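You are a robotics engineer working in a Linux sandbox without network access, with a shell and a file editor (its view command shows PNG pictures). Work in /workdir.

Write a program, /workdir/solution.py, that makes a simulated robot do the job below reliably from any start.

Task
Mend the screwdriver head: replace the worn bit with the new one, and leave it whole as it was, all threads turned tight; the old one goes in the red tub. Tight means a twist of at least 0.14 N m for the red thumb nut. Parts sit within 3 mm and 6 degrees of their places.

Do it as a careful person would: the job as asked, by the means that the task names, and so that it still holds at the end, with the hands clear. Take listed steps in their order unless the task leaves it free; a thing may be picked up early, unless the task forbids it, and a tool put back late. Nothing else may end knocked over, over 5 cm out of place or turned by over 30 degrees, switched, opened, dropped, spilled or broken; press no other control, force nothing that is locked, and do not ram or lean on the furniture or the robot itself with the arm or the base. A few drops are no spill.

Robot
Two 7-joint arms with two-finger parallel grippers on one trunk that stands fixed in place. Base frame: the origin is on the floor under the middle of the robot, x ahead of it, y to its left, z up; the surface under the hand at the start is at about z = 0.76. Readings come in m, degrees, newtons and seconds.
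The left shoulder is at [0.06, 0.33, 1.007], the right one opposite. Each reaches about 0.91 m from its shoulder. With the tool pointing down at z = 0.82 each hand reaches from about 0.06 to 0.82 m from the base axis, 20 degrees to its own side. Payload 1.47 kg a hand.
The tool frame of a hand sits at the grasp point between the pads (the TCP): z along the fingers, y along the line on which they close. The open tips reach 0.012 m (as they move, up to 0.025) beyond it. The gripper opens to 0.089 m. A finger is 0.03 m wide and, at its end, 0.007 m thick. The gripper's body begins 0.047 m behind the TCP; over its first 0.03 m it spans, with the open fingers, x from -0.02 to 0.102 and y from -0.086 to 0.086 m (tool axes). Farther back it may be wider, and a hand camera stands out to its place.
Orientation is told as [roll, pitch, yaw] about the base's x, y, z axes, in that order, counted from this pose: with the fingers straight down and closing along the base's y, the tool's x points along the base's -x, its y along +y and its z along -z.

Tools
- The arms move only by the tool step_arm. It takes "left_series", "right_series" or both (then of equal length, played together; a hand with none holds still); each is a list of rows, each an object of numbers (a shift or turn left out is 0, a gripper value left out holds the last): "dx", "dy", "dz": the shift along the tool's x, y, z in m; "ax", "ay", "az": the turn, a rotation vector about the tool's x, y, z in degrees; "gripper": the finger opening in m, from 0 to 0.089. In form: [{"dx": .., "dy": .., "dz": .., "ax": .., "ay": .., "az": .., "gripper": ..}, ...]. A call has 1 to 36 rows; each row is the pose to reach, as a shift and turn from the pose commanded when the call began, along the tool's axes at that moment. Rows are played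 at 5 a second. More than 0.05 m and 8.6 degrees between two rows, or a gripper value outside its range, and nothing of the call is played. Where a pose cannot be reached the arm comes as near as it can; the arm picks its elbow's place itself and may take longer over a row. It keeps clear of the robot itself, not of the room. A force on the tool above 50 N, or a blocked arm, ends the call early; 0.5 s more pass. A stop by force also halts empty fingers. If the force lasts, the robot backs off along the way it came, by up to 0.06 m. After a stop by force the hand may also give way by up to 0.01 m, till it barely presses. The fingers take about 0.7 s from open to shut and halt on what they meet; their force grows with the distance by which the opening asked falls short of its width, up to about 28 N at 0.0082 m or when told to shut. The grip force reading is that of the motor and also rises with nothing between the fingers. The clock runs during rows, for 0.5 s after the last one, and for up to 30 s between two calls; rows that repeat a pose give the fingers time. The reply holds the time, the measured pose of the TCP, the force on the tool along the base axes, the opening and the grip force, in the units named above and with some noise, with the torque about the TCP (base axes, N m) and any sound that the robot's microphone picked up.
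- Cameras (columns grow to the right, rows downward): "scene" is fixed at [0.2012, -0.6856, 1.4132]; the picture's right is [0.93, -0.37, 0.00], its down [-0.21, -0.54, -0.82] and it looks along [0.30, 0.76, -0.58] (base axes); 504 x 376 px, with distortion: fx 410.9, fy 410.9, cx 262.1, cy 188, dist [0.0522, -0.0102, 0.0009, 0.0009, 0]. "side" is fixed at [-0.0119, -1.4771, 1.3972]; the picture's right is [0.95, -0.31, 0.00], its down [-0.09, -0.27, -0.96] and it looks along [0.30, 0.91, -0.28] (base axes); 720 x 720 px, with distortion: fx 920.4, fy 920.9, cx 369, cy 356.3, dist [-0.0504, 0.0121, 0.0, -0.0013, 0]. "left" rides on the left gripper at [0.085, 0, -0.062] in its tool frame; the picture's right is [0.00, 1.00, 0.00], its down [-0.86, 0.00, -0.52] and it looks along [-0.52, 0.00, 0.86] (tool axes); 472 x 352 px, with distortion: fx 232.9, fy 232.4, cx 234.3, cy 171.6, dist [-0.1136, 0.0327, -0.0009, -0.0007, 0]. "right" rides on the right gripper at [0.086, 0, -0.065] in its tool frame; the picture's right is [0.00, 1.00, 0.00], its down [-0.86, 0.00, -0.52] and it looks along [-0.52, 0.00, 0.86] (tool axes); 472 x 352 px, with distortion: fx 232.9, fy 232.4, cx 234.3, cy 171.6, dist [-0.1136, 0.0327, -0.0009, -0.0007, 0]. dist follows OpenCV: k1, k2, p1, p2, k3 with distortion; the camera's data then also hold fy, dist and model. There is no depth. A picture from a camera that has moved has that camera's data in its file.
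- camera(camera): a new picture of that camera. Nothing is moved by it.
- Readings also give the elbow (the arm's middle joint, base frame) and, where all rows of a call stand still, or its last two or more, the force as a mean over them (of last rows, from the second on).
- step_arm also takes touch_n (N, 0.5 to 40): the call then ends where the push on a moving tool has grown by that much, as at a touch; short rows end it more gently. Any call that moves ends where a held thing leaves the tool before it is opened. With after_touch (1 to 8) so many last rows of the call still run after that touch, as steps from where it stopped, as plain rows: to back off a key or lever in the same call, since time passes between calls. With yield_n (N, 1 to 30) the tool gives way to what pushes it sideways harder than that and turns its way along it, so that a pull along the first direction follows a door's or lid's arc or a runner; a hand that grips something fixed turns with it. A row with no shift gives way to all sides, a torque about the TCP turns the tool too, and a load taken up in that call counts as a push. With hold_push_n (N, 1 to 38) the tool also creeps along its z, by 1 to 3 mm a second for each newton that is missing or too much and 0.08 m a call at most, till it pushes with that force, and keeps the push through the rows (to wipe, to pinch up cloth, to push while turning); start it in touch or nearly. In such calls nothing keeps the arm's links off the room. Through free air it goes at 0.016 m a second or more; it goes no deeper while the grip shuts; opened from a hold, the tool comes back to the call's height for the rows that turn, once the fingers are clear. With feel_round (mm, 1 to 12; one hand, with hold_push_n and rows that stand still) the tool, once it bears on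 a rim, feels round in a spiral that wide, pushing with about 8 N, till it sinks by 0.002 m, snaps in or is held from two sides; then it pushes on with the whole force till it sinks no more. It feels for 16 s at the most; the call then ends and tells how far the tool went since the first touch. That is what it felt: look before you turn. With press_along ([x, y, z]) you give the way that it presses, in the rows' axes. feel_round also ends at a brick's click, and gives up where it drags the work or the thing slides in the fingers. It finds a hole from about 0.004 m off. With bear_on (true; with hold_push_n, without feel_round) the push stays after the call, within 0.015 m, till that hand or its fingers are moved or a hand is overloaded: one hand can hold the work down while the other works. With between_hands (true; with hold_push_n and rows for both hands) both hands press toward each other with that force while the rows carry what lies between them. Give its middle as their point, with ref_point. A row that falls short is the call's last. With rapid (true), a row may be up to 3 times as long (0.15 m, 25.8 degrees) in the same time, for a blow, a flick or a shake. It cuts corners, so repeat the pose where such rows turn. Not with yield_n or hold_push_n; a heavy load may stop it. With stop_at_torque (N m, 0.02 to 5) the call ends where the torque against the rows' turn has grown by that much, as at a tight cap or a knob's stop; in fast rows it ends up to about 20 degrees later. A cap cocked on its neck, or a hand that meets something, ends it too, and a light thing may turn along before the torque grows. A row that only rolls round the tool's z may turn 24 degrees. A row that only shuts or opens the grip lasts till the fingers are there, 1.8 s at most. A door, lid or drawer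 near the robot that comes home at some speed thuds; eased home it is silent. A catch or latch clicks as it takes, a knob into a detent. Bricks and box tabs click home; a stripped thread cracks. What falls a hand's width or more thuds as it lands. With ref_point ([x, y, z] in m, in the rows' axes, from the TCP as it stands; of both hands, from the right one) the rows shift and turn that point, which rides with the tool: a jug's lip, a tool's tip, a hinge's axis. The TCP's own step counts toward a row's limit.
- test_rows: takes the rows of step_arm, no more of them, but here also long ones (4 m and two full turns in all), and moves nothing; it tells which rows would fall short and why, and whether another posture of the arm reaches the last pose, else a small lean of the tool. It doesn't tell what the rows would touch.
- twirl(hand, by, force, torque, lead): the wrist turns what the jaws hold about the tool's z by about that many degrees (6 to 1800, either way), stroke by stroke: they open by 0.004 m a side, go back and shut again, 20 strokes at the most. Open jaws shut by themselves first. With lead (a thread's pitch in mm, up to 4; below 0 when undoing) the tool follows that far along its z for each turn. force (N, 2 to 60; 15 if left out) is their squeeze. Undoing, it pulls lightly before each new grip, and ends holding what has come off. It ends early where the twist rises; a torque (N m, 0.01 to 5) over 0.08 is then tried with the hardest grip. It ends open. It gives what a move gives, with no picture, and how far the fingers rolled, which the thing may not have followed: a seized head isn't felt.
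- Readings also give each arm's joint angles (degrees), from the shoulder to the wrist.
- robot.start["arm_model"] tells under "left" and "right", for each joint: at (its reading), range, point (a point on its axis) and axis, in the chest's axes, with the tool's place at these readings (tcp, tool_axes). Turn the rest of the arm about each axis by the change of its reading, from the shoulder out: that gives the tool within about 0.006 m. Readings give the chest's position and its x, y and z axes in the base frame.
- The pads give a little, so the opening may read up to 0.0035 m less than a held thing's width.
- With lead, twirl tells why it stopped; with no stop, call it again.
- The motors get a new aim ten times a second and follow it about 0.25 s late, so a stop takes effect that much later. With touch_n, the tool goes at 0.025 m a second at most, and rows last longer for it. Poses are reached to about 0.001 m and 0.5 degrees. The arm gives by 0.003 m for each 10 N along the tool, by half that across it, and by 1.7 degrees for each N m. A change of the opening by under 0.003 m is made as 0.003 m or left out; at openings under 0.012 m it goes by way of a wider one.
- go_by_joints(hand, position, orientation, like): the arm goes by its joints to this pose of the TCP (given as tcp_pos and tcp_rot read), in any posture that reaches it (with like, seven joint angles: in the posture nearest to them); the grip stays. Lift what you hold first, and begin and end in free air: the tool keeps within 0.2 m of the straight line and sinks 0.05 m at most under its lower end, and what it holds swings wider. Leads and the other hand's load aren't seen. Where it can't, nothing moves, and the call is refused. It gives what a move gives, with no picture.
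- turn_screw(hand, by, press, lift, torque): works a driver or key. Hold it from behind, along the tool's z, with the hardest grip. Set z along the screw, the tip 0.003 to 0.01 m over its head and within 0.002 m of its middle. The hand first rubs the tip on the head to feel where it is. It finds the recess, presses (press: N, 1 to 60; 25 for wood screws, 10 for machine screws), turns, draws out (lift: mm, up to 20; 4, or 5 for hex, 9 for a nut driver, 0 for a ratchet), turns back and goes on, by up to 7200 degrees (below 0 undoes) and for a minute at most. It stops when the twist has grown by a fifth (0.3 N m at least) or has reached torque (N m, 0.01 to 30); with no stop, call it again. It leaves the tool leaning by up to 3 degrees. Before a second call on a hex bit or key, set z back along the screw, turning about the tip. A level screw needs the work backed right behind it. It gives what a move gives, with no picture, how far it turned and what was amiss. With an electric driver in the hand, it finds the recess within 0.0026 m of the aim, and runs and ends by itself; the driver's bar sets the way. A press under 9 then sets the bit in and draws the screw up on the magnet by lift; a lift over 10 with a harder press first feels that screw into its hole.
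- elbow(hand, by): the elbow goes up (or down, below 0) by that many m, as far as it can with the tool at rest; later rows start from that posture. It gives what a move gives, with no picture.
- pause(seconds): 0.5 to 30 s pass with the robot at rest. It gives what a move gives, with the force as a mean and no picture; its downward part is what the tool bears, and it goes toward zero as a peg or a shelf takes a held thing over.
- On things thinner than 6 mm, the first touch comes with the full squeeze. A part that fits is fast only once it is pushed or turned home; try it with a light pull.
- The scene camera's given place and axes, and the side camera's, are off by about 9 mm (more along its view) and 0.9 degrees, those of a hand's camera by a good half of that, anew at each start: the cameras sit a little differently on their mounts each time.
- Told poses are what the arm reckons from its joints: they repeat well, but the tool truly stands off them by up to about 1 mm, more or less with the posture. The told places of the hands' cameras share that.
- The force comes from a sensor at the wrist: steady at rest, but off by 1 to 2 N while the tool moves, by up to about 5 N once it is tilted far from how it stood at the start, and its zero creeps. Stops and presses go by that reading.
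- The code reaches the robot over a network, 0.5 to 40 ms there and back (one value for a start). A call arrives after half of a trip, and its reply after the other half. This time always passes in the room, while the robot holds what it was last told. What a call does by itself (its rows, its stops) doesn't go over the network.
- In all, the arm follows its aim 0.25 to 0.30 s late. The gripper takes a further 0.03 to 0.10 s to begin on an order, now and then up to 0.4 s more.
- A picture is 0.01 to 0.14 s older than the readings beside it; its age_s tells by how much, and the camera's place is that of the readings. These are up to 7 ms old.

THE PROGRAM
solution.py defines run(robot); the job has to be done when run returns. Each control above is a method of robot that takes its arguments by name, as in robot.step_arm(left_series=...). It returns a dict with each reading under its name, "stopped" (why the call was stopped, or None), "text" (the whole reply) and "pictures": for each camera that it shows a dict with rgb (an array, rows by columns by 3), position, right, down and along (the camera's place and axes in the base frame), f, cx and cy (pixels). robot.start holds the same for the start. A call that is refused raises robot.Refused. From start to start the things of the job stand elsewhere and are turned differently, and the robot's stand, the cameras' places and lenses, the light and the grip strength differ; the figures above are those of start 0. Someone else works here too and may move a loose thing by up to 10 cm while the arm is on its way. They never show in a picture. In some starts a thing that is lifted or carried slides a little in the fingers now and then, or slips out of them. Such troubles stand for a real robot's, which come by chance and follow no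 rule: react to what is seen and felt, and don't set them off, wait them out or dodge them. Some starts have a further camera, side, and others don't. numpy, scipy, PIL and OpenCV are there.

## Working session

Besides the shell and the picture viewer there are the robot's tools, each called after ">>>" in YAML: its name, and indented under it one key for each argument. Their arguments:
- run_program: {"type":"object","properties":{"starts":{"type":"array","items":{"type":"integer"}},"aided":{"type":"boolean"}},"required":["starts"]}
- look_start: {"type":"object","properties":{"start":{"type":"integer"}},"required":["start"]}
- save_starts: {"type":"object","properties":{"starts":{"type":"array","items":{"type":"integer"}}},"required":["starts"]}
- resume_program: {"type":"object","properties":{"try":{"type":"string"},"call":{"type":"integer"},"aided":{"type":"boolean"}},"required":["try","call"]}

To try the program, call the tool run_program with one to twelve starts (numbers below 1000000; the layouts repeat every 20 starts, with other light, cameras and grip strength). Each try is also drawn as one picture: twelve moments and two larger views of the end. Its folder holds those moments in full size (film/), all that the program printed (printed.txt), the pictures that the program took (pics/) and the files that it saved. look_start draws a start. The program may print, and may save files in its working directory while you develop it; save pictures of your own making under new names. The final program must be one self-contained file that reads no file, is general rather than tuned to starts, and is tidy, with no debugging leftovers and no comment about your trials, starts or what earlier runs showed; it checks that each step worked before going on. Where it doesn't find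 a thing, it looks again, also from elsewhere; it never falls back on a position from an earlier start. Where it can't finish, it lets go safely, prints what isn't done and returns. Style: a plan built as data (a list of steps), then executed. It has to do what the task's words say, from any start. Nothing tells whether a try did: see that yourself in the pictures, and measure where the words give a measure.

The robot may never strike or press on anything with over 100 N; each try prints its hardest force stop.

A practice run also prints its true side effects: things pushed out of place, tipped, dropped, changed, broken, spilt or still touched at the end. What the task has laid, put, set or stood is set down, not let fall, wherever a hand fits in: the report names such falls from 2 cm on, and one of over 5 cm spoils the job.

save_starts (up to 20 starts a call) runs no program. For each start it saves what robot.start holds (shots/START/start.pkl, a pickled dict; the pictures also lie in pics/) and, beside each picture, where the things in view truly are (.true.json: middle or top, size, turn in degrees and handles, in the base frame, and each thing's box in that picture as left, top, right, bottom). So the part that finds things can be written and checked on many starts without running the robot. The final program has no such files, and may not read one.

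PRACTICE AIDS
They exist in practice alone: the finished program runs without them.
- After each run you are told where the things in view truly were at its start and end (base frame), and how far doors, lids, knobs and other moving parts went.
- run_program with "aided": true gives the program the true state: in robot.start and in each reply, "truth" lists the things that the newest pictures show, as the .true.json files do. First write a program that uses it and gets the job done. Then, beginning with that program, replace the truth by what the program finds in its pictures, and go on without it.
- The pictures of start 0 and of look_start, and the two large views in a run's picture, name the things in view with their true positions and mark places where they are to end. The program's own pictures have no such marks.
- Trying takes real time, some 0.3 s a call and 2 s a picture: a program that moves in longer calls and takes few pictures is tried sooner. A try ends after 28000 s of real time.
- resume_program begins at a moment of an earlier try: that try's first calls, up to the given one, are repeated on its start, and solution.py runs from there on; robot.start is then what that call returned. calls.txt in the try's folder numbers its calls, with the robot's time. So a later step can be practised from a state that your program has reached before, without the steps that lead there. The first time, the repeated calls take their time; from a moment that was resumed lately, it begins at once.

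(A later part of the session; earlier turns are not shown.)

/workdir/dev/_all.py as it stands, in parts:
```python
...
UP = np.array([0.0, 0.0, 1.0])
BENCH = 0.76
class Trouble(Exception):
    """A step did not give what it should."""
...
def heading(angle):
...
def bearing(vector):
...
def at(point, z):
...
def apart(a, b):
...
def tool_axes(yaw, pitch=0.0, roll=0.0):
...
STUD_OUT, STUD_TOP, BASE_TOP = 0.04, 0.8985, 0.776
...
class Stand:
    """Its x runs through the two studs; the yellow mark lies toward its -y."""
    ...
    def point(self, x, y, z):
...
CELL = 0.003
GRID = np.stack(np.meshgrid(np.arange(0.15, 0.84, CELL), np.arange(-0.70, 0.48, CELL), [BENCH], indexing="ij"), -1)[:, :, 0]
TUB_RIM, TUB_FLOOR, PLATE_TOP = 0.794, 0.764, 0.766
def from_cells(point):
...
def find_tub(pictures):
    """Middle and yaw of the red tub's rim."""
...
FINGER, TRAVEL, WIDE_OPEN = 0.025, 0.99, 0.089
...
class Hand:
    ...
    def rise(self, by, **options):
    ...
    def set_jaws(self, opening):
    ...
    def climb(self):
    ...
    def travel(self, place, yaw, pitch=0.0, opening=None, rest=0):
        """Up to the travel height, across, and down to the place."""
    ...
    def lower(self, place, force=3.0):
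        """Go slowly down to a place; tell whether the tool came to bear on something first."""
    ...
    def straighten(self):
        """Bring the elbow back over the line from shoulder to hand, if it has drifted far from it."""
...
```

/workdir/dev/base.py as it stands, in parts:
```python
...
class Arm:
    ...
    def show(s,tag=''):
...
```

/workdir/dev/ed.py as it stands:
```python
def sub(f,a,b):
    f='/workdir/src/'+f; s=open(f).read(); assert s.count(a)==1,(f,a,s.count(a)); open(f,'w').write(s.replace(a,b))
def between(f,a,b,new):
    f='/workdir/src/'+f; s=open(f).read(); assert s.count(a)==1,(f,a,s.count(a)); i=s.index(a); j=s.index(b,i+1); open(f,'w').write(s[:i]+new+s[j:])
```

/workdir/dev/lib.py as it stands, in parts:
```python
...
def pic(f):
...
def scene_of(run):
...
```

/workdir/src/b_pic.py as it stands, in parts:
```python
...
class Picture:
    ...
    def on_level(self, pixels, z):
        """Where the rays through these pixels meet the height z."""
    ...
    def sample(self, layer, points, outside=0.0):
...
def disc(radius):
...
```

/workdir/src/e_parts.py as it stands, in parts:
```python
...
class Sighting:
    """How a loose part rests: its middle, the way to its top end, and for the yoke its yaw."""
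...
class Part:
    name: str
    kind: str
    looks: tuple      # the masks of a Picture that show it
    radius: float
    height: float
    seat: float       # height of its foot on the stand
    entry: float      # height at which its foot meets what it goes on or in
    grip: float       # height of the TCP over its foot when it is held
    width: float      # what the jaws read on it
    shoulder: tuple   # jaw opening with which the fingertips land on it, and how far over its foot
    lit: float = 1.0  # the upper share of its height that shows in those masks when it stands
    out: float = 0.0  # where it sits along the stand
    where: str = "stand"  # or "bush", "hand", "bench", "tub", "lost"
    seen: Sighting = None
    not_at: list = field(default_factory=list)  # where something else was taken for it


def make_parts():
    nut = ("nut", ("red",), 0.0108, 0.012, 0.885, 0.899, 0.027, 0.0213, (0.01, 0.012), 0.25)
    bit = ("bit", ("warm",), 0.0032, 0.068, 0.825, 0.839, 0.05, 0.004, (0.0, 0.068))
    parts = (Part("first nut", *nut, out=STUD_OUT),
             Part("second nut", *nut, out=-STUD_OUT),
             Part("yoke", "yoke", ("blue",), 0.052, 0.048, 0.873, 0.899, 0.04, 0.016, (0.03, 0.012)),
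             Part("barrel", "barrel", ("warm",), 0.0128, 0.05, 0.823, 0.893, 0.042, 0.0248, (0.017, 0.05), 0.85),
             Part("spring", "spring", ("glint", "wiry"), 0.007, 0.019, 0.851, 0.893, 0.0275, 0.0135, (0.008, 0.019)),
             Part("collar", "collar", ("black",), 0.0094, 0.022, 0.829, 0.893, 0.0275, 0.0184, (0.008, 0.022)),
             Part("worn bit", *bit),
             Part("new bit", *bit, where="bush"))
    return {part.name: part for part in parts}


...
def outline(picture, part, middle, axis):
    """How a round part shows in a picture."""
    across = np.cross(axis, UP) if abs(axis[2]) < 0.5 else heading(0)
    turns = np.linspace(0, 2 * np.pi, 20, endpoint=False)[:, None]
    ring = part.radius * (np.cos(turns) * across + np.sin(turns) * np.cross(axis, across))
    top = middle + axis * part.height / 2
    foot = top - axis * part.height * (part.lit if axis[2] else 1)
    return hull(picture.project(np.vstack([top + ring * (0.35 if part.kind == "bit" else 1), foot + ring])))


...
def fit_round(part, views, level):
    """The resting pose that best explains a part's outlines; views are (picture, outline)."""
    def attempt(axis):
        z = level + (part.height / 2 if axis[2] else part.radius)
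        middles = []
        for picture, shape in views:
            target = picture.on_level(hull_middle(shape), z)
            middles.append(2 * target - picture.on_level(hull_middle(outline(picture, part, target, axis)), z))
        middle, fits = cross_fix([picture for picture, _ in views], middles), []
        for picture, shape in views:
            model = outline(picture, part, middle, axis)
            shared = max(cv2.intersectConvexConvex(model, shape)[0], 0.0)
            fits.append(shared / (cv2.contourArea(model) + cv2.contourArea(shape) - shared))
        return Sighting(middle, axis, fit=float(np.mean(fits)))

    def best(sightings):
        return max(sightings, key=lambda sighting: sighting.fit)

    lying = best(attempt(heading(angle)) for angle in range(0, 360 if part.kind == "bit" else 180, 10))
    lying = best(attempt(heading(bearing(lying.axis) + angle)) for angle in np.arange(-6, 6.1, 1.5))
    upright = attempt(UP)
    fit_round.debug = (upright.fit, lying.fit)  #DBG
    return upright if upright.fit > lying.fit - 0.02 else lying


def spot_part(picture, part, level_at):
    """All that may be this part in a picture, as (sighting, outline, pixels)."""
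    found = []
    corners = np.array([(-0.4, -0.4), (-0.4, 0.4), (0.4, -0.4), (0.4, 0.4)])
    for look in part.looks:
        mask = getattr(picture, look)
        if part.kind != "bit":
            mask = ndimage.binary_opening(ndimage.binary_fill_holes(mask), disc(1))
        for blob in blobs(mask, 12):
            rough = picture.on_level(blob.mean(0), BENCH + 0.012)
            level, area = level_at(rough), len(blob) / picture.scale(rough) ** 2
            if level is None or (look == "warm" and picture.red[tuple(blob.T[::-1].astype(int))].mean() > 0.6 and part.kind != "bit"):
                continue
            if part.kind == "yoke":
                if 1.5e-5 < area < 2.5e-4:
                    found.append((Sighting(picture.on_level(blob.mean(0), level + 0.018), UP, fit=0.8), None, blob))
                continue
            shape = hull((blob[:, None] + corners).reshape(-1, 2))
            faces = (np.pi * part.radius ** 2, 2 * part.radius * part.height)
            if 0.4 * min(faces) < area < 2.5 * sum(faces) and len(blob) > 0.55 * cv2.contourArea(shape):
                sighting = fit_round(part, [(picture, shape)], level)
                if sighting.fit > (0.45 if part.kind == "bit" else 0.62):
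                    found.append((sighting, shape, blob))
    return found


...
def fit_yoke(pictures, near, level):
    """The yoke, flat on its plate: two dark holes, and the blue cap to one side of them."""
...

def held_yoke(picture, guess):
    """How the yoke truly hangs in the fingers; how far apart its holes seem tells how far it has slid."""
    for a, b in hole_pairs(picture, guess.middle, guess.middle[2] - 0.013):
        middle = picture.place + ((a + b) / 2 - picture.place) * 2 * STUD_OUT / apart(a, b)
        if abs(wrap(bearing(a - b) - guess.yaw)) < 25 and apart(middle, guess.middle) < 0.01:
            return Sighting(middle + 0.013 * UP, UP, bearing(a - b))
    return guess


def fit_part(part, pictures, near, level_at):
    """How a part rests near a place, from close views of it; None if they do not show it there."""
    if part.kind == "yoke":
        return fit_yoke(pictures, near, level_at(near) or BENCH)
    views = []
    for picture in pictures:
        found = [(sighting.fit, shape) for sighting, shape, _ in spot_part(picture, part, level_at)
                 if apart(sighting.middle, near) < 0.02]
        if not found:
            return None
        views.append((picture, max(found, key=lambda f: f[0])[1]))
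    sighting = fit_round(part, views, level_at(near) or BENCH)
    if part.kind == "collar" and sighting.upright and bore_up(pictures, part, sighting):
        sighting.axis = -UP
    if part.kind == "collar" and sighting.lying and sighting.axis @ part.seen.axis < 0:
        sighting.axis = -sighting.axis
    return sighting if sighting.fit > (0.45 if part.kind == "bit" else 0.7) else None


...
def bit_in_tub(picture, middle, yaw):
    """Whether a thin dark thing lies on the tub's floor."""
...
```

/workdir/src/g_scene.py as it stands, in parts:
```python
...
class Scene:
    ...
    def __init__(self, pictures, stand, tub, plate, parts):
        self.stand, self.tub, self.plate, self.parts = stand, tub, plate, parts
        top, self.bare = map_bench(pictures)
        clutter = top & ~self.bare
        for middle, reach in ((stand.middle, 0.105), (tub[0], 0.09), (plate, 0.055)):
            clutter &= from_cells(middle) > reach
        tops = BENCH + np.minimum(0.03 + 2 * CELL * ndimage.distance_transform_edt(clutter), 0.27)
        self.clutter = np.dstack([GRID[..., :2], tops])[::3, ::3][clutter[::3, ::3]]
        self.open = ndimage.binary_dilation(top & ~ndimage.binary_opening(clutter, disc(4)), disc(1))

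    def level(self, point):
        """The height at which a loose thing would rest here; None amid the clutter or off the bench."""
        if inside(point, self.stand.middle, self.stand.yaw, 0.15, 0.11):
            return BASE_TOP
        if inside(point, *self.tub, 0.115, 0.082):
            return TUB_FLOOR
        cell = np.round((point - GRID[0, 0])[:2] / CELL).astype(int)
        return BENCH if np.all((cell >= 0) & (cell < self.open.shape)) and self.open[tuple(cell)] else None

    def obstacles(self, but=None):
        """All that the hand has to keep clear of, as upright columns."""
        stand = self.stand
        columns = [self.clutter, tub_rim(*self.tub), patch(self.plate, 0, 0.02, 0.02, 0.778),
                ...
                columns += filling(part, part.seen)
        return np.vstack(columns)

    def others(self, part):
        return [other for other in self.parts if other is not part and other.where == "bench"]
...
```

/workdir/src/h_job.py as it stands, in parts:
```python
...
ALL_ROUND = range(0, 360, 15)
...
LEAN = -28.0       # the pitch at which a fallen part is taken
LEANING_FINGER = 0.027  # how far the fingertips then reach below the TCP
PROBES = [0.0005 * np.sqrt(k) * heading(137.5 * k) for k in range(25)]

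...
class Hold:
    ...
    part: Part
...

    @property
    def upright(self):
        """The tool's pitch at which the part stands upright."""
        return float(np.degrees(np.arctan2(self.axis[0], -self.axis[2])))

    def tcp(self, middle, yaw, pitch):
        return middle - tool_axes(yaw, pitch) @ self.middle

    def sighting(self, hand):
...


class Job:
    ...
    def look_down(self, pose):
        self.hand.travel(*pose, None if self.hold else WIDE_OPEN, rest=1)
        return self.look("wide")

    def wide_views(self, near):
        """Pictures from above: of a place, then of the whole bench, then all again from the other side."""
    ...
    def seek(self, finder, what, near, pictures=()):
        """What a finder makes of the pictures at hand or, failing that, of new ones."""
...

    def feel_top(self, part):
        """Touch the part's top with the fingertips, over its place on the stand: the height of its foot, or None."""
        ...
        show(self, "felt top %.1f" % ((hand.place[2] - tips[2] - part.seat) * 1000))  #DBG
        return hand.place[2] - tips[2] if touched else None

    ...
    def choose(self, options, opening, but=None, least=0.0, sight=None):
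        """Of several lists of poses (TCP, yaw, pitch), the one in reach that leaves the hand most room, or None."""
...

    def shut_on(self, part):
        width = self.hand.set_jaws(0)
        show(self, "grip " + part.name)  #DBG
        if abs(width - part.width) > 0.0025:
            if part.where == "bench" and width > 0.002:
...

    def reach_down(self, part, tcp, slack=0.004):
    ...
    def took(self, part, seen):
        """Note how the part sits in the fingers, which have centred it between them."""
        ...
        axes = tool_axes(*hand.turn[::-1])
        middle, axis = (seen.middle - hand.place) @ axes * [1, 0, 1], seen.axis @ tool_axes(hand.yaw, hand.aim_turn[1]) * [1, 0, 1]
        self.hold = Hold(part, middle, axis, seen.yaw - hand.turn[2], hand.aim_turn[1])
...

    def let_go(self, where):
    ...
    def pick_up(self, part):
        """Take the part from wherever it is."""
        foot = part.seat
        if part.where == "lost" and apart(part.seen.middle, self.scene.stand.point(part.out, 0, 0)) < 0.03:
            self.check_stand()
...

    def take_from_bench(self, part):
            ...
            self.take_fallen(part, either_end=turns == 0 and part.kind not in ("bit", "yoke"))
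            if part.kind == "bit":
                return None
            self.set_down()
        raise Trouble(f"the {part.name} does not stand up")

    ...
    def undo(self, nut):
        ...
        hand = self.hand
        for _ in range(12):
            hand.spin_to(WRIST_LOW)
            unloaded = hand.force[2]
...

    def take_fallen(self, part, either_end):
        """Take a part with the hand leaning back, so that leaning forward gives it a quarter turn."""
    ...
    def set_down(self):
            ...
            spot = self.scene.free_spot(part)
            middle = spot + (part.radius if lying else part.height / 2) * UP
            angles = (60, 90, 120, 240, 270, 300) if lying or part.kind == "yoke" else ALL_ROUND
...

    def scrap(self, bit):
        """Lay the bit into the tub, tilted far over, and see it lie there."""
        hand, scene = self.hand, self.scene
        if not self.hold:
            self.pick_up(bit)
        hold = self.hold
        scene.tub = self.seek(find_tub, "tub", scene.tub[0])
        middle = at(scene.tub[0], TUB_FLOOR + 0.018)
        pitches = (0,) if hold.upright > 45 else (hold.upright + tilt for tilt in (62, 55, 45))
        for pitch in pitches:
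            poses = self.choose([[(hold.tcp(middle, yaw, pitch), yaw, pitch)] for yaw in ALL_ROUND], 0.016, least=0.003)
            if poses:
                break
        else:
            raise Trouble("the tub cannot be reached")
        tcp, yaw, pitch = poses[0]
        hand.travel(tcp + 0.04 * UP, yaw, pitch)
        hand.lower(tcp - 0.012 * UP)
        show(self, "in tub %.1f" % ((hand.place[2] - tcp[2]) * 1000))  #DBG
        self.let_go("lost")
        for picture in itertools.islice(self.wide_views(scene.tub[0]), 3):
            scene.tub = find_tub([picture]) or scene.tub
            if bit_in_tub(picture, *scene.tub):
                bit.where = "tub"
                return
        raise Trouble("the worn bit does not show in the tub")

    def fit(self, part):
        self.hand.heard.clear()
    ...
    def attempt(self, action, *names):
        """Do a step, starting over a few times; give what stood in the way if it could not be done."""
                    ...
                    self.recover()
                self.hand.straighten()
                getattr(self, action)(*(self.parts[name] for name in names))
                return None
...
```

View /workdir/m.png

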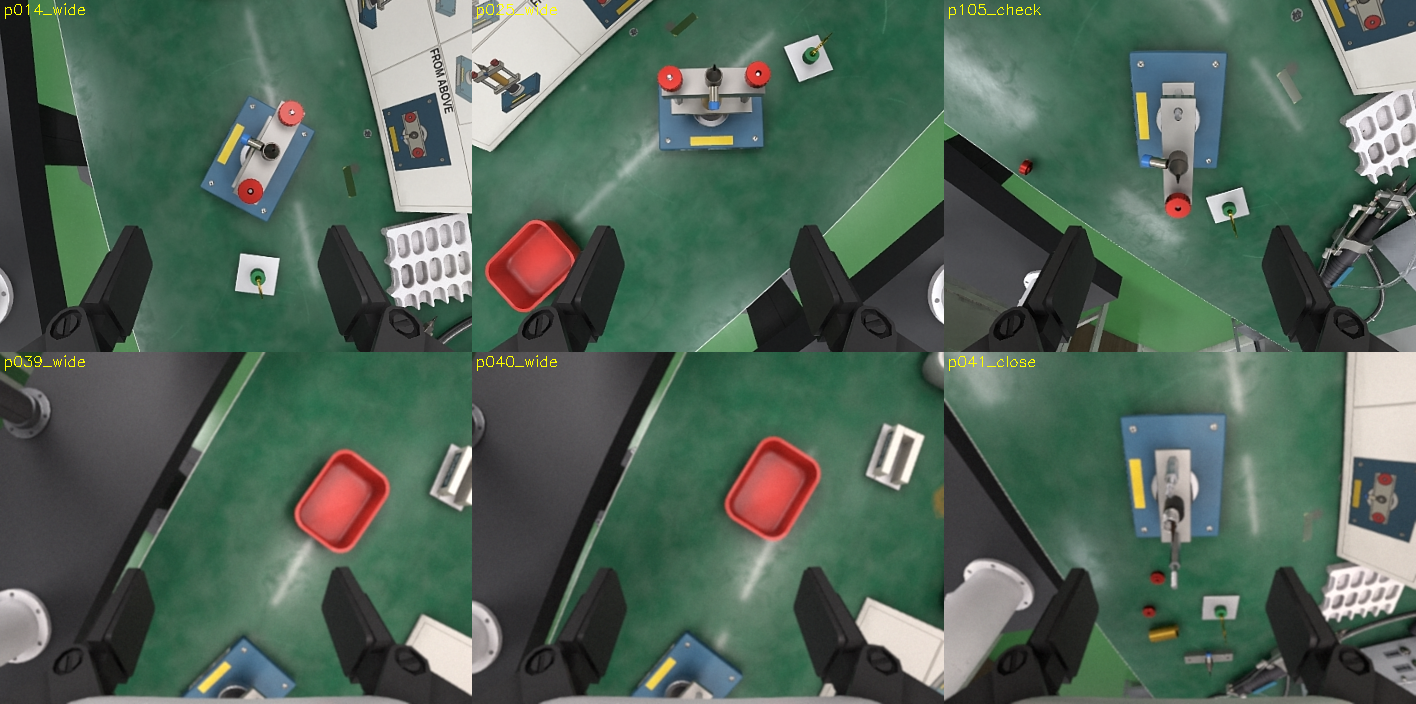

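```bash
cd /workdir/dev; python3 - <<'E'
from ed import *
sub('b_pic.py','''    @property
    def black(self):''','''    @property
    def rusty(self):
        return self.warm & (self.g < 120)

    @property
    def black(self):''')
# ---- scene
between('g_scene.py','''        tops = BENCH + np.minimum''','''    def level(''','''        solid = ndimage.binary_opening(np.pad(clutter, 5, constant_values=True), disc(4))
        self.open = ndimage.binary_dilation(top & ~solid[5:-5, 5:-5], disc(1))
        # Clutter counts as the taller the broader it is; what runs off the map, away from the job's things, counts as a wall.
        labels = ndimage.label(solid)[0][5:-5, 5:-5]
        wall = np.isin(labels, np.r_[labels[-1], labels[:, 0], labels[:, -1]]) & (labels > 0)
        for middle, reach in ((stand.middle, 0.27), (tub[0], 0.2), (plate, 0.18)):
            wall &= from_cells(middle) > reach
        tops = BENCH + np.where(wall, 0.5, np.minimum(0.03 + 2 * CELL * ndimage.distance_transform_edt(clutter), 0.27))
        self.clutter = np.dstack([GRID[..., :2], tops])[::3, ::3][clutter[::3, ::3]]

''')
sub('g_scene.py','''        return np.vstack(columns)

''','''        columns = np.vstack(columns)
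        floor = self.level(but.seen.middle) if but and but.where == "bench" else None
        return columns[columns[:, 2] > (floor or BENCH) + 0.004]

''')
# ---- parts
sub('e_parts.py','''    lit: float = 1.0  #''','''    sure: float = 0.7  # how well an outline has to fit to be taken for it
    lit: float = 1.0  #''')
sub('e_parts.py','''where something else was taken for it
''','''where something else was taken for it

    def rest(self, axis):
        """How high its middle lies over what it rests on."""
        return abs(axis[2]) * self.height / 2 + np.hypot(axis[0], axis[1]) * min(self.radius, 0.013)
''')
sub('e_parts.py','(0.01, 0.012), 0.25)','(0.01, 0.012), 0.6, 0.25)')
sub('e_parts.py','(0.017, 0.05), 0.85)','(0.017, 0.05), lit=0.85)')
sub('e_parts.py','''    bit = ("bit", ("warm",), 0.0032, 0.068, 0.825, 0.839, 0.05, 0.004, (0.0, 0.068))''','''    bit = (0.0032, 0.068, 0.825, 0.839, 0.05, 0.004, (0.0, 0.068), 0.45)''')
sub('e_parts.py','''Part("worn bit", *bit)''','''Part("worn bit", "bit", ("rusty",), *bit)''')
sub('e_parts.py','''Part("new bit", *bit,''','''Part("new bit", "bit", ("warm",), *bit,''')
sub('e_parts.py','''    across = np.cross(axis, UP) if abs(axis[2]) < 0.5 else heading(0)
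''','''    across = heading(bearing(axis) + 90)
''')
sub('e_parts.py','''        z = level + (part.height / 2 if axis[2] else part.radius)
''','''        z = (level if axis[2] in (0, 1) else BENCH) + part.rest(axis)
''')
between('e_parts.py','''    lying = best(attempt(heading(angle))''','''    upright = attempt(UP)''','''    slopes = (0, 0.35, -0.35) if part.kind == "bit" else (0,)  # a bit may lean on an edge
    lying = best(attempt(sloped(angle, slope)) for angle in range(0, 360 if part.kind == "bit" else 180, 10) for slope in slopes)
    lying = best(attempt(sloped(bearing(lying.axis) + angle, slope)) for angle in np.arange(-6, 6.1, 1.5) for slope in slopes)
''')
sub('e_parts.py','''    def best(sightings):''','''    def sloped(angle, slope):
        return np.sqrt(1 - slope ** 2) * heading(angle) + slope * UP

    def best(sightings):''')
sub('e_parts.py','''if sighting.fit > (0.45 if part.kind == "bit" else 0.62):''','''if sighting.fit > part.sure - 0.08:''')
sub('e_parts.py','''    return sighting if sighting.fit > (0.45 if part.kind == "bit" else 0.7) else None''','''    return sighting if sighting.fit > part.sure and (sighting.lying or part.kind != "bit") else None''')
sub('e_parts.py','''        return fit_yoke(pictures, near, level_at(near) or BENCH)
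''','''        return fit_yoke(pictures, near, level_at(near) or BENCH) or tipped_yoke(part, pictures, near, level_at)
''')
sub('e_parts.py','''def held_yoke(''','''def tipped_yoke(yoke, pictures, near, level_at):
    """The yoke on its side: the blue cap on top, and the pale edge of the plate next to it."""
    for level in (BENCH, BASE_TOP):
        caps = [[picture.on_level(blob.mean(0), level + 0.04) for _, _, blob in spot_part(picture, yoke, level_at)]
                for picture in pictures]
        for a, b in itertools.product(*caps):
            if apart(a, b) < 0.006 and apart(a, near) < 0.05:
                edges = np.array([Stand((a + b) / 2, yaw).point(np.linspace(-0.045, 0.045, 19)[:, None], [-0.016, -0.012, -0.008], level + 0.026)
                                  for yaw in range(360)])
                pale = np.mean([p.sample((p.r > 0.85 * p.g) & (p.r > 120), edges) for p in pictures], axis=(0, 2, 3))
                yaw = int(ndimage.uniform_filter1d(pale, 7, mode="wrap").argmax())
                if pale[yaw] > 0.7:
                    return Sighting(at((a + b) / 2, level + 0.013) + 0.006 * heading(yaw + 90), heading(yaw + 90), yaw, pale[yaw])
    return None


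def held_yoke(''')
# ---- job
sub('h_job.py','''        self.hand.travel(*pose, None if self.hold''','''        self.hand.straighten()
        self.hand.travel(*pose, None if self.hold''')
sub('h_job.py','''        if part.where == "lost" and apart(part.seen.middle, self.scene.stand.point(part.out, 0, 0)) < 0.03:''','''        if part.where == "lost":''')
sub('h_job.py','''        return hand.place[2] - tips[2] if touched else None''','''        foot = hand.place[2] - tips[2]
        return foot if touched and foot > part.seat - 0.002 else None''')
sub('h_job.py','''            if part.kind == "bit":
                return None
''','''            if part.name == "worn bit" or part.kind == "bit" and self.hold.leaning:
                return None
''')
sub('h_job.py','''    def tcp(self, middle, yaw, pitch):''','''    @property
    def leaning(self):
        """Whether the part was taken so that it can be given a quarter turn."""
        return abs(self.pitch - LEAN) < 1.5

    def tcp(self, middle, yaw, pitch):''')
sub('h_job.py','''LEANING_FINGER = 0.027  # how far the fingertips then reach below the TCP
''','')
between('h_job.py','    def take_fallen(','        for _ in range(12):\n            spot','''    def fallen_grip(self, part, either_end):
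        """The pose and width for a fallen part: leaning back if there is room, or else in any way that gets it out."""
        seen, back = part.seen, bearing(-part.seen.axis)

        def option(yaw, pitch, ahead):
            tips = FINGER * np.cos(np.radians(pitch)) + 0.015 * np.sin(np.radians(abs(pitch)))
            return [(seen.middle + (tips - part.rest(seen.axis)) * UP - ahead * heading(yaw), yaw, pitch)]

        def anyhow(turns, shifts):
            return [option(back + turn, pitch, shift) for turn in turns for pitch in (0, 25) for shift in shifts]

        if seen.lying:
            ahead = min(part.grip - 0.002, 0.038) - part.height / 2
            ways = [(part.width, [option(back + turn, LEAN, ahead) for turn in (0, 180)[:1 + either_end]])]
        else:
            ways = [(part.width, [option(yaw, LEAN, 0.024 - part.radius) for yaw in ALL_ROUND])]
        if part.name == "worn bit" or seen.lying and seen.axis[2]:
            ways.clear()
        if part.kind == "yoke":
            ways.append((part.width, anyhow([0], [0.006]) + anyhow([180], [-0.006])))
        else:
            ways += [(part.width, anyhow((0, 180), (-shift, shift))) for shift in (0, 0.01, part.height / 2)]
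            ways += [(part.height, anyhow((90, 270), (-shift, shift))) for shift in (0, 0.01)]
        for least, (width, options) in itertools.product((0.003, -0.002), ways):
            poses = self.choose(options, width + 0.014, part, least)
            if poses:
                return poses[0], width
        raise Trouble(f"there is no room to take the {part.name}")

    def take_fallen(self, part, either_end):
        hand, seen = self.hand, part.seen
        (tcp, yaw, pitch), width = self.fallen_grip(part, either_end)
        hand.travel(tcp + 0.05 * UP, yaw, pitch, width + 0.014)
        self.reach_down(part, tcp - 0.002 * UP, 0.008)
        show(self, "fallen %.1f" % ((hand.place[2] - tcp[2]) * 1000))  #DBG
        self.shut_on(part, width)
        if seen.lying and pitch == LEAN:
            seen.axis = -heading(yaw)
        self.took(part, seen)
        hand.rise(0.02, step=0.005)
        hand.climb()

    def set_down(self):
        """Put the held part on a free spot of the bench, with a quarter turn if it was taken for one.

        A bit stays as it was taken; an upright one only touches the bench, to tell how far it sticks out.
        """
        hand, hold, part = self.hand, self.hold, self.hold.part
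        pitch = hold.pitch + (90 if hold.leaning and part.kind != "bit" else 0)
        axis = tool_axes(0, pitch) @ hold.axis
        lying = abs(axis[2]) < 0.5
''')
sub('h_job.py','''spot + (part.radius if lying else part.height / 2) * UP''','''spot + part.rest(axis) * UP''')
sub('h_job.py','''    def shut_on(self, part):
        width = self.hand.set_jaws(0)''','''    def shut_on(self, part, across=None):
        width = self.hand.set_jaws(0)''')
sub('h_job.py','''abs(width - part.width) > 0.0025''','''abs(width - (across or part.width)) > 0.003''')
sub('h_job.py','''        middle, axis = (seen.middle - hand.place) @ axes * [1, 0, 1], seen.axis @ tool_axes(hand.yaw, hand.aim_turn[1]) * [1, 0, 1]''',
'''        middle, axis = (seen.middle - hand.place) @ axes * [1, 0, 1], seen.axis @ tool_axes(hand.yaw, hand.aim_turn[1])''')
between('h_job.py','    def scrap(','    def fit(self','''    def scrap(self, bit):
        """Lay the bit into the tub, tilted far over, and see it lie there."""
        hand, scene = self.hand, self.scene
        if bit.where == "lost" and self.in_tub(bit):
            return
        if not self.hold:
            self.pick_up(bit)
        hold = self.hold
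        scene.tub = self.seek(find_tub, "tub", scene.tub[0])
        heights = {pitch: bit.rest(tool_axes(0, pitch) @ hold.axis) for pitch in range(0, 61, 5)}
        for pitch in sorted(heights, key=lambda pitch: abs(heights[pitch] - 0.017)):
            middle = at(scene.tub[0], TUB_FLOOR + heights[pitch])
            poses = self.choose([[(hold.tcp(middle, yaw, pitch), yaw, pitch)] for yaw in ALL_ROUND], 0.016, least=0.003)
            if poses:
                break
        else:
            raise Trouble("the tub cannot be reached")
        tcp, yaw, pitch = poses[0]
        hand.travel(tcp + 0.04 * UP, yaw, pitch)
        hand.lower(tcp - 0.012 * UP)
        show(self, "in tub %.1f" % ((hand.place[2] - tcp[2]) * 1000))  #DBG
        self.let_go("lost")
        if not self.in_tub(bit):
            raise Trouble("the worn bit does not show in the tub")

''')
sub('h_job.py','''    def feel_top(self, part):''','''    def in_tub(self, bit):
        scene = self.scene
        for picture in itertools.islice(self.wide_views(scene.tub[0]), 3):
            scene.tub = find_tub([picture]) or scene.tub
            if bit_in_tub(picture, *scene.tub):
                bit.where = "tub"
                return True
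        return False

    def feel_top(self, part):''')
E
cd ..; dev/mk.sh; cd dev; python3 t13.py; cat > t14.py <<'E'
from lib import *
import time
def test(run,a,b,name,near):
    run='/workdir/runs/'+run; sc,parts,_=scene_of(run); part=parts[name]; part.seen=Sighting(np.zeros(3),UP)
    ps=[pic(run+'/p%03d_close.png'%n) for n in (a,b)]; t=time.time()
    s=fit_part(part,ps,np.array(near),sc.level)
    print(run[-11:],name,s and (s.middle*1000,s.axis,s.yaw,round(s.fit,2)),'%.1fs'%(time.time()-t), '' if s else [[(x.middle.round(3),round(x.fit,2)) for x,_,_ in spot_part(p,part,sc.level)] for p in ps])
if __name__=='__main__':
    test('019_start2',46,47,'yoke',(0.3994,-0.3646))
    test('020_start13',23,24,'yoke',(0.4995,-0.2543))
    test('020_start14',24,25,'yoke',(0.4059,-0.2656))
    test('020_start14',39,40,'collar',(0.3935,-0.2733))
    test('020_start14',70,71,'worn bit',(0.5359,-0.0253))
    test('020_start14',79,80,'worn bit',(0.4879,-0.3521))
    test('020_start16',58,59,'second nut',(0.3393,-0.0916))
    test('020_start16',156,157,'worn bit',(0.584,0.053))
    test('019_start9',26,27,'worn bit',(0.545,0.035))
    run='/workdir/runs/020_start13'; sc,parts,_=scene_of(run)
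    for n in range(122,130): print(n,[(x.middle.round(3),round(x.fit,2)) for x,_,_ in spot_part(pic(run+'/p%03d_wide.png'%n),parts['worn bit'],sc.level)])
    run='/workdir/runs/020_start16'; sc,parts,_=scene_of(run)
    print([(x.middle.round(3),round(x.fit,2)) for x,_,_ in spot_part(pic(run+'/p162_wide.png'),parts['new bit'],sc.level)])
E
python3 t14.py
```

```text
builtTraceback (most recent call last):
  File "/workdir/dev/t14.py", line 9, in <module>
    test('019_start2',46,47,'yoke',(0.3994,-0.3646))
    ~~~~^^^^^^^^^^^^^^^^^^^^^^^^^^^^^^^^^^^^^^^^^^^^
  File "/workdir/dev/t14.py", line 6, in test
    s=fit_part(part,ps,np.array(near),sc.level)
  File "/workdir/dev/_all.py", line 555, in fit_part
    return fit_yoke(pictures, near, level_at(near) or BENCH) or tipped_yoke(part, pictures, near, level_at)
                                    ~~~~~~~~^^^^^^
  File "/workdir/dev/_all.py", line 802, in level
    cell = np.round((point - GRID[0, 0])[:2] / CELL).astype(int)
                     ~~~~~~^~~~~~~~~~~~
ValueError: operands could not be broadcast together with shapes (2,) (3,) 
```

View /workdir/m.png

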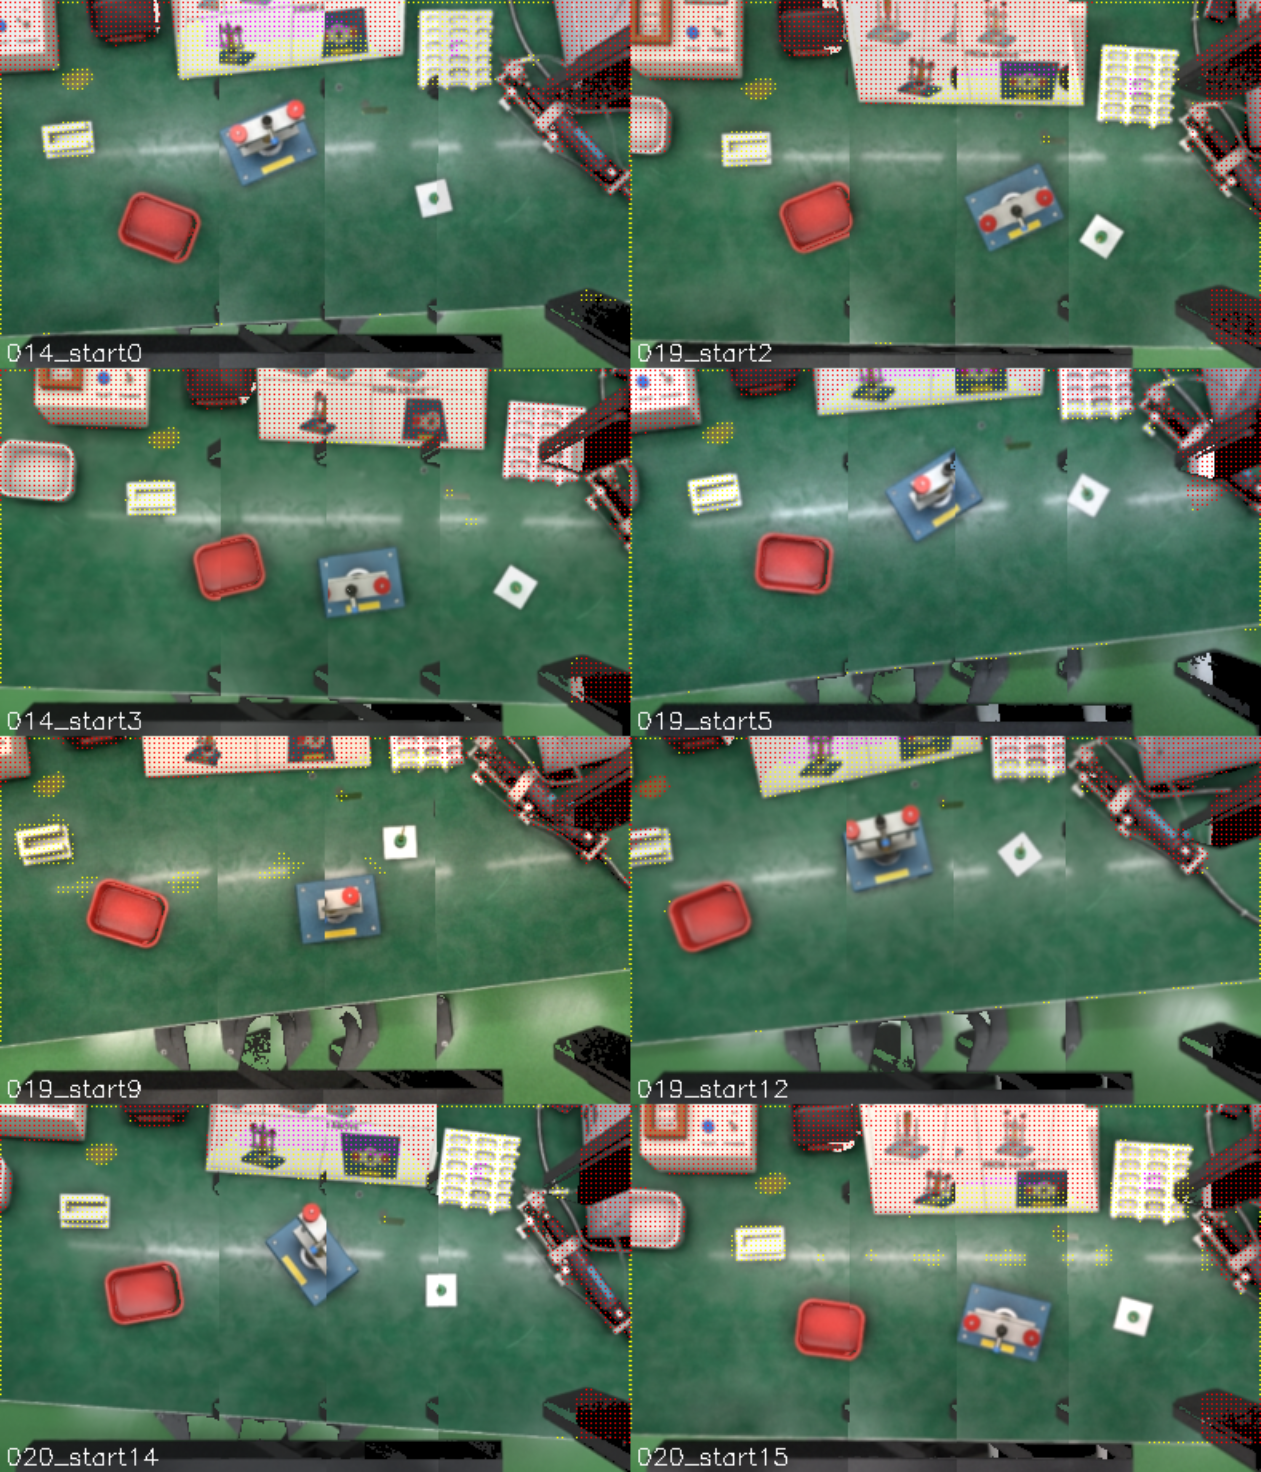

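```bash
cd /workdir && wc -l src/*.py && cat dev/mk.sh && cat src/a_head.py src/b_pic.py
```

```text
   46 src/a_head.py
  125 src/b_pic.py
  100 src/c_stand.py
   89 src/d_bench.py
  229 src/e_parts.py
  183 src/f_hand.py
   84 src/g_scene.py
  627 src/h_job.py
   32 src/z_dbg.py
 1515 total
#!/bin/bash
cd /workdir; cat src/[a-z]_*.py > solution.py; python3 -m py_compile solution.py && echo built
"""Mend the screwdriver head: take it apart, swap the worn bit for the new one, build it up again.

The right arm does the work and finds everything with its own camera.
Lengths are in metres, angles in degrees, forces in newtons, all in the base frame.
"""
import contextlib
import itertools
from dataclasses import dataclass, field

import cv2
import numpy as np
from scipy import ndimage
from scipy.optimize import least_squares
from scipy.spatial.transform import Rotation

UP = np.array([0.0, 0.0, 1.0])
BENCH = 0.76


class Trouble(Exception):
    """A step did not give what it should."""


def wrap(angle):
    return (angle + 180.0) % 360.0 - 180.0


def heading(angle):
    return np.array([np.cos(np.radians(angle)), np.sin(np.radians(angle)), 0.0])


def bearing(vector):
    return float(np.degrees(np.arctan2(vector[1], vector[0])))


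def at(point, z):
    return np.array([point[0], point[1], z], float)


def apart(a, b):
    return float(np.hypot(a[0] - b[0], a[1] - b[1]))


def tool_axes(yaw, pitch=0.0, roll=0.0):
    return Rotation.from_euler("xyz", [roll, pitch, yaw], degrees=True).as_matrix() @ np.diag([-1.0, 1.0, -1.0])


# ---------------------------------------------------------------- pictures

MAT_LEVEL = 105.0


class Picture:
    """A hand camera picture, as bright as any other on the mat, with its geometry."""

    def __init__(self, data, mount):
        self.data = data
        self.matrix = np.array([[data["f"], 0, data["cx"]], [0, data.get("fy", data["f"]), data["cy"]], [0, 0, 1.0]])
        self.dist = np.array(data.get("dist", np.zeros(5)), float)
        self.remount(mount)
        rgb = cv2.GaussianBlur(np.asarray(data["rgb"], np.float32), (0, 0), 0.6)
        r, g, b = np.moveaxis(rgb, -1, 0)
        mat = (g > 1.3 * r) & (g > 1.1 * b) & (b > 1.1 * r) & (g > 40)
        if mat.sum() > 2000:
            rgb *= MAT_LEVEL / np.median(g[mat])
        self.rgb = rgb
        self.r, self.g, self.b = np.moveaxis(rgb + 4.0, -1, 0)
        self.shape = self.r.shape

    def remount(self, mount):
        """Correct the told camera place by a shift and a turn in the camera's own axes."""
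        told = np.array([self.data["right"], self.data["down"], self.data["along"]], float).T
        self.place = np.array(self.data["position"], float) + told @ mount[:3]
        self.axes = told @ Rotation.from_rotvec(mount[3:]).as_matrix()

    def project(self, points):
        local = (np.asarray(points, float) - self.place) @ self.axes
        depth = np.maximum(local[..., 2], 1e-3)
        x, y = local[..., 0] / depth, local[..., 1] / depth
        k1, k2, p1, p2, k3 = self.dist
        r2 = np.minimum(x * x + y * y, 3.0)
        gain = 1 + r2 * (k1 + r2 * (k2 + r2 * k3))
        u = x * gain + 2 * p1 * x * y + p2 * (r2 + 2 * x * x)
        v = y * gain + 2 * p2 * x * y + p1 * (r2 + 2 * y * y)
        return np.stack([u, v], -1) * self.matrix.diagonal()[:2] + self.matrix[:2, 2]

    def on_level(self, pixels, z):
        """Where the rays through these pixels meet the height z."""
        pixels = np.asarray(pixels, float)
        flat = cv2.undistortPointsIter(pixels.reshape(-1, 1, 2), self.matrix, self.dist, None, None,
                                       (cv2.TERM_CRITERIA_COUNT, 20, 0))[:, 0]
        rays = np.c_[flat, np.ones(len(flat))] @ self.axes.T
        reach = (z - self.place[2]) / np.minimum(rays[:, 2], -0.05)
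        return (self.place + rays * reach[:, None]).reshape(pixels.shape[:-1] + (3,))

    def scale(self, point):
        """Pixels for each metre at this point."""
        return self.matrix[0, 0] / max((point - self.place) @ self.axes[:, 2], 1e-3)

    def sample(self, layer, points, outside=0.0):
        pixels = self.project(points)
        return ndimage.map_coordinates(np.asarray(layer, np.float32), [pixels[..., 1], pixels[..., 0]],
                                       order=1, cval=outside)

    @property
    def red(self):
        return (self.r > 1.45 * self.g) & (self.r > 1.4 * self.b) & (self.g < 1.45 * self.b) & (self.r > 45)

    @property
    def blue(self):
        return (self.b > 0.98 * self.g) & (self.b > 1.19 * self.r) & (self.g > 45)

    @property
    def yellow(self):
        return (self.r > 1.6 * self.b) & (self.g > 1.5 * self.b) & (self.g > 130)

    @property
    def white(self):
        return (self.rgb.min(-1) > 150) & (self.r > 0.85 * self.g)

    @property
    def green(self):
        return (self.g > 1.25 * self.r) & (self.g > 1.08 * self.b) & (self.g > 45)

    @property
    def warm(self):
        return self.r - self.b > 0.1 * (self.r + self.b)

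    @property
    def rusty(self):
        return self.warm & (self.g < 120)

    @property
    def black(self):
        return (self.g < 42) | ((self.g < 125) & (self.r > 0.85 * self.g) & (self.r < 1.3 * self.g) & (self.b > 0.75 * self.g))

    @property
    def glint(self):
        """Small and lighter than what is round it."""
        light = cv2.morphologyEx(self.r, cv2.MORPH_TOPHAT, disc(14).astype(np.uint8))
        return ndimage.binary_closing((light > 50) & (self.r > 0.8 * self.g) & (self.r < 1.25 * self.g), disc(2))

    @property
    def wiry(self):
        detail = cv2.GaussianBlur(np.abs(cv2.GaussianBlur(self.r, (0, 0), 0.5) - cv2.GaussianBlur(self.r, (0, 0), 1.5)), (0, 0), 1.5)
        return ndimage.binary_erosion(ndimage.binary_fill_holes(detail > 5), disc(2))

    @property
    def mat(self):
        r, g, b = (cv2.GaussianBlur(c, (0, 0), 1.5) for c in (self.r, self.g, self.b))
        tint = (b - r) / np.maximum(g - r, 1)
        return self.green & (tint > np.median(tint[self.green]) - 0.17)


def blobs(mask, least=6):
    """The pixels (column, row) of each patch of a mask."""
    count, labels, stats, _ = cv2.connectedComponentsWithStats(mask.astype(np.uint8))
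    return [np.argwhere(labels[top:top + rows, left:left + columns] == i)[:, ::-1] + np.array([left, top], float)
            for i, (left, top, columns, rows, area) in enumerate(stats) if i and area >= least]


def disc(radius):
    span = np.arange(-int(radius), int(radius) + 1)
    return np.hypot(span[:, None], span[None, :]) <= radius


def rectangle(points):
    """Middle, length, width and yaw of the smallest rectangle round level points."""
    middle, sides, angle = cv2.minAreaRect((points[:, :2] * 1000).astype(np.float32))
    return np.array(middle) / 1000, max(sides) / 1000, min(sides) / 1000, angle + (0 if sides[0] >= sides[1] else 90)
```

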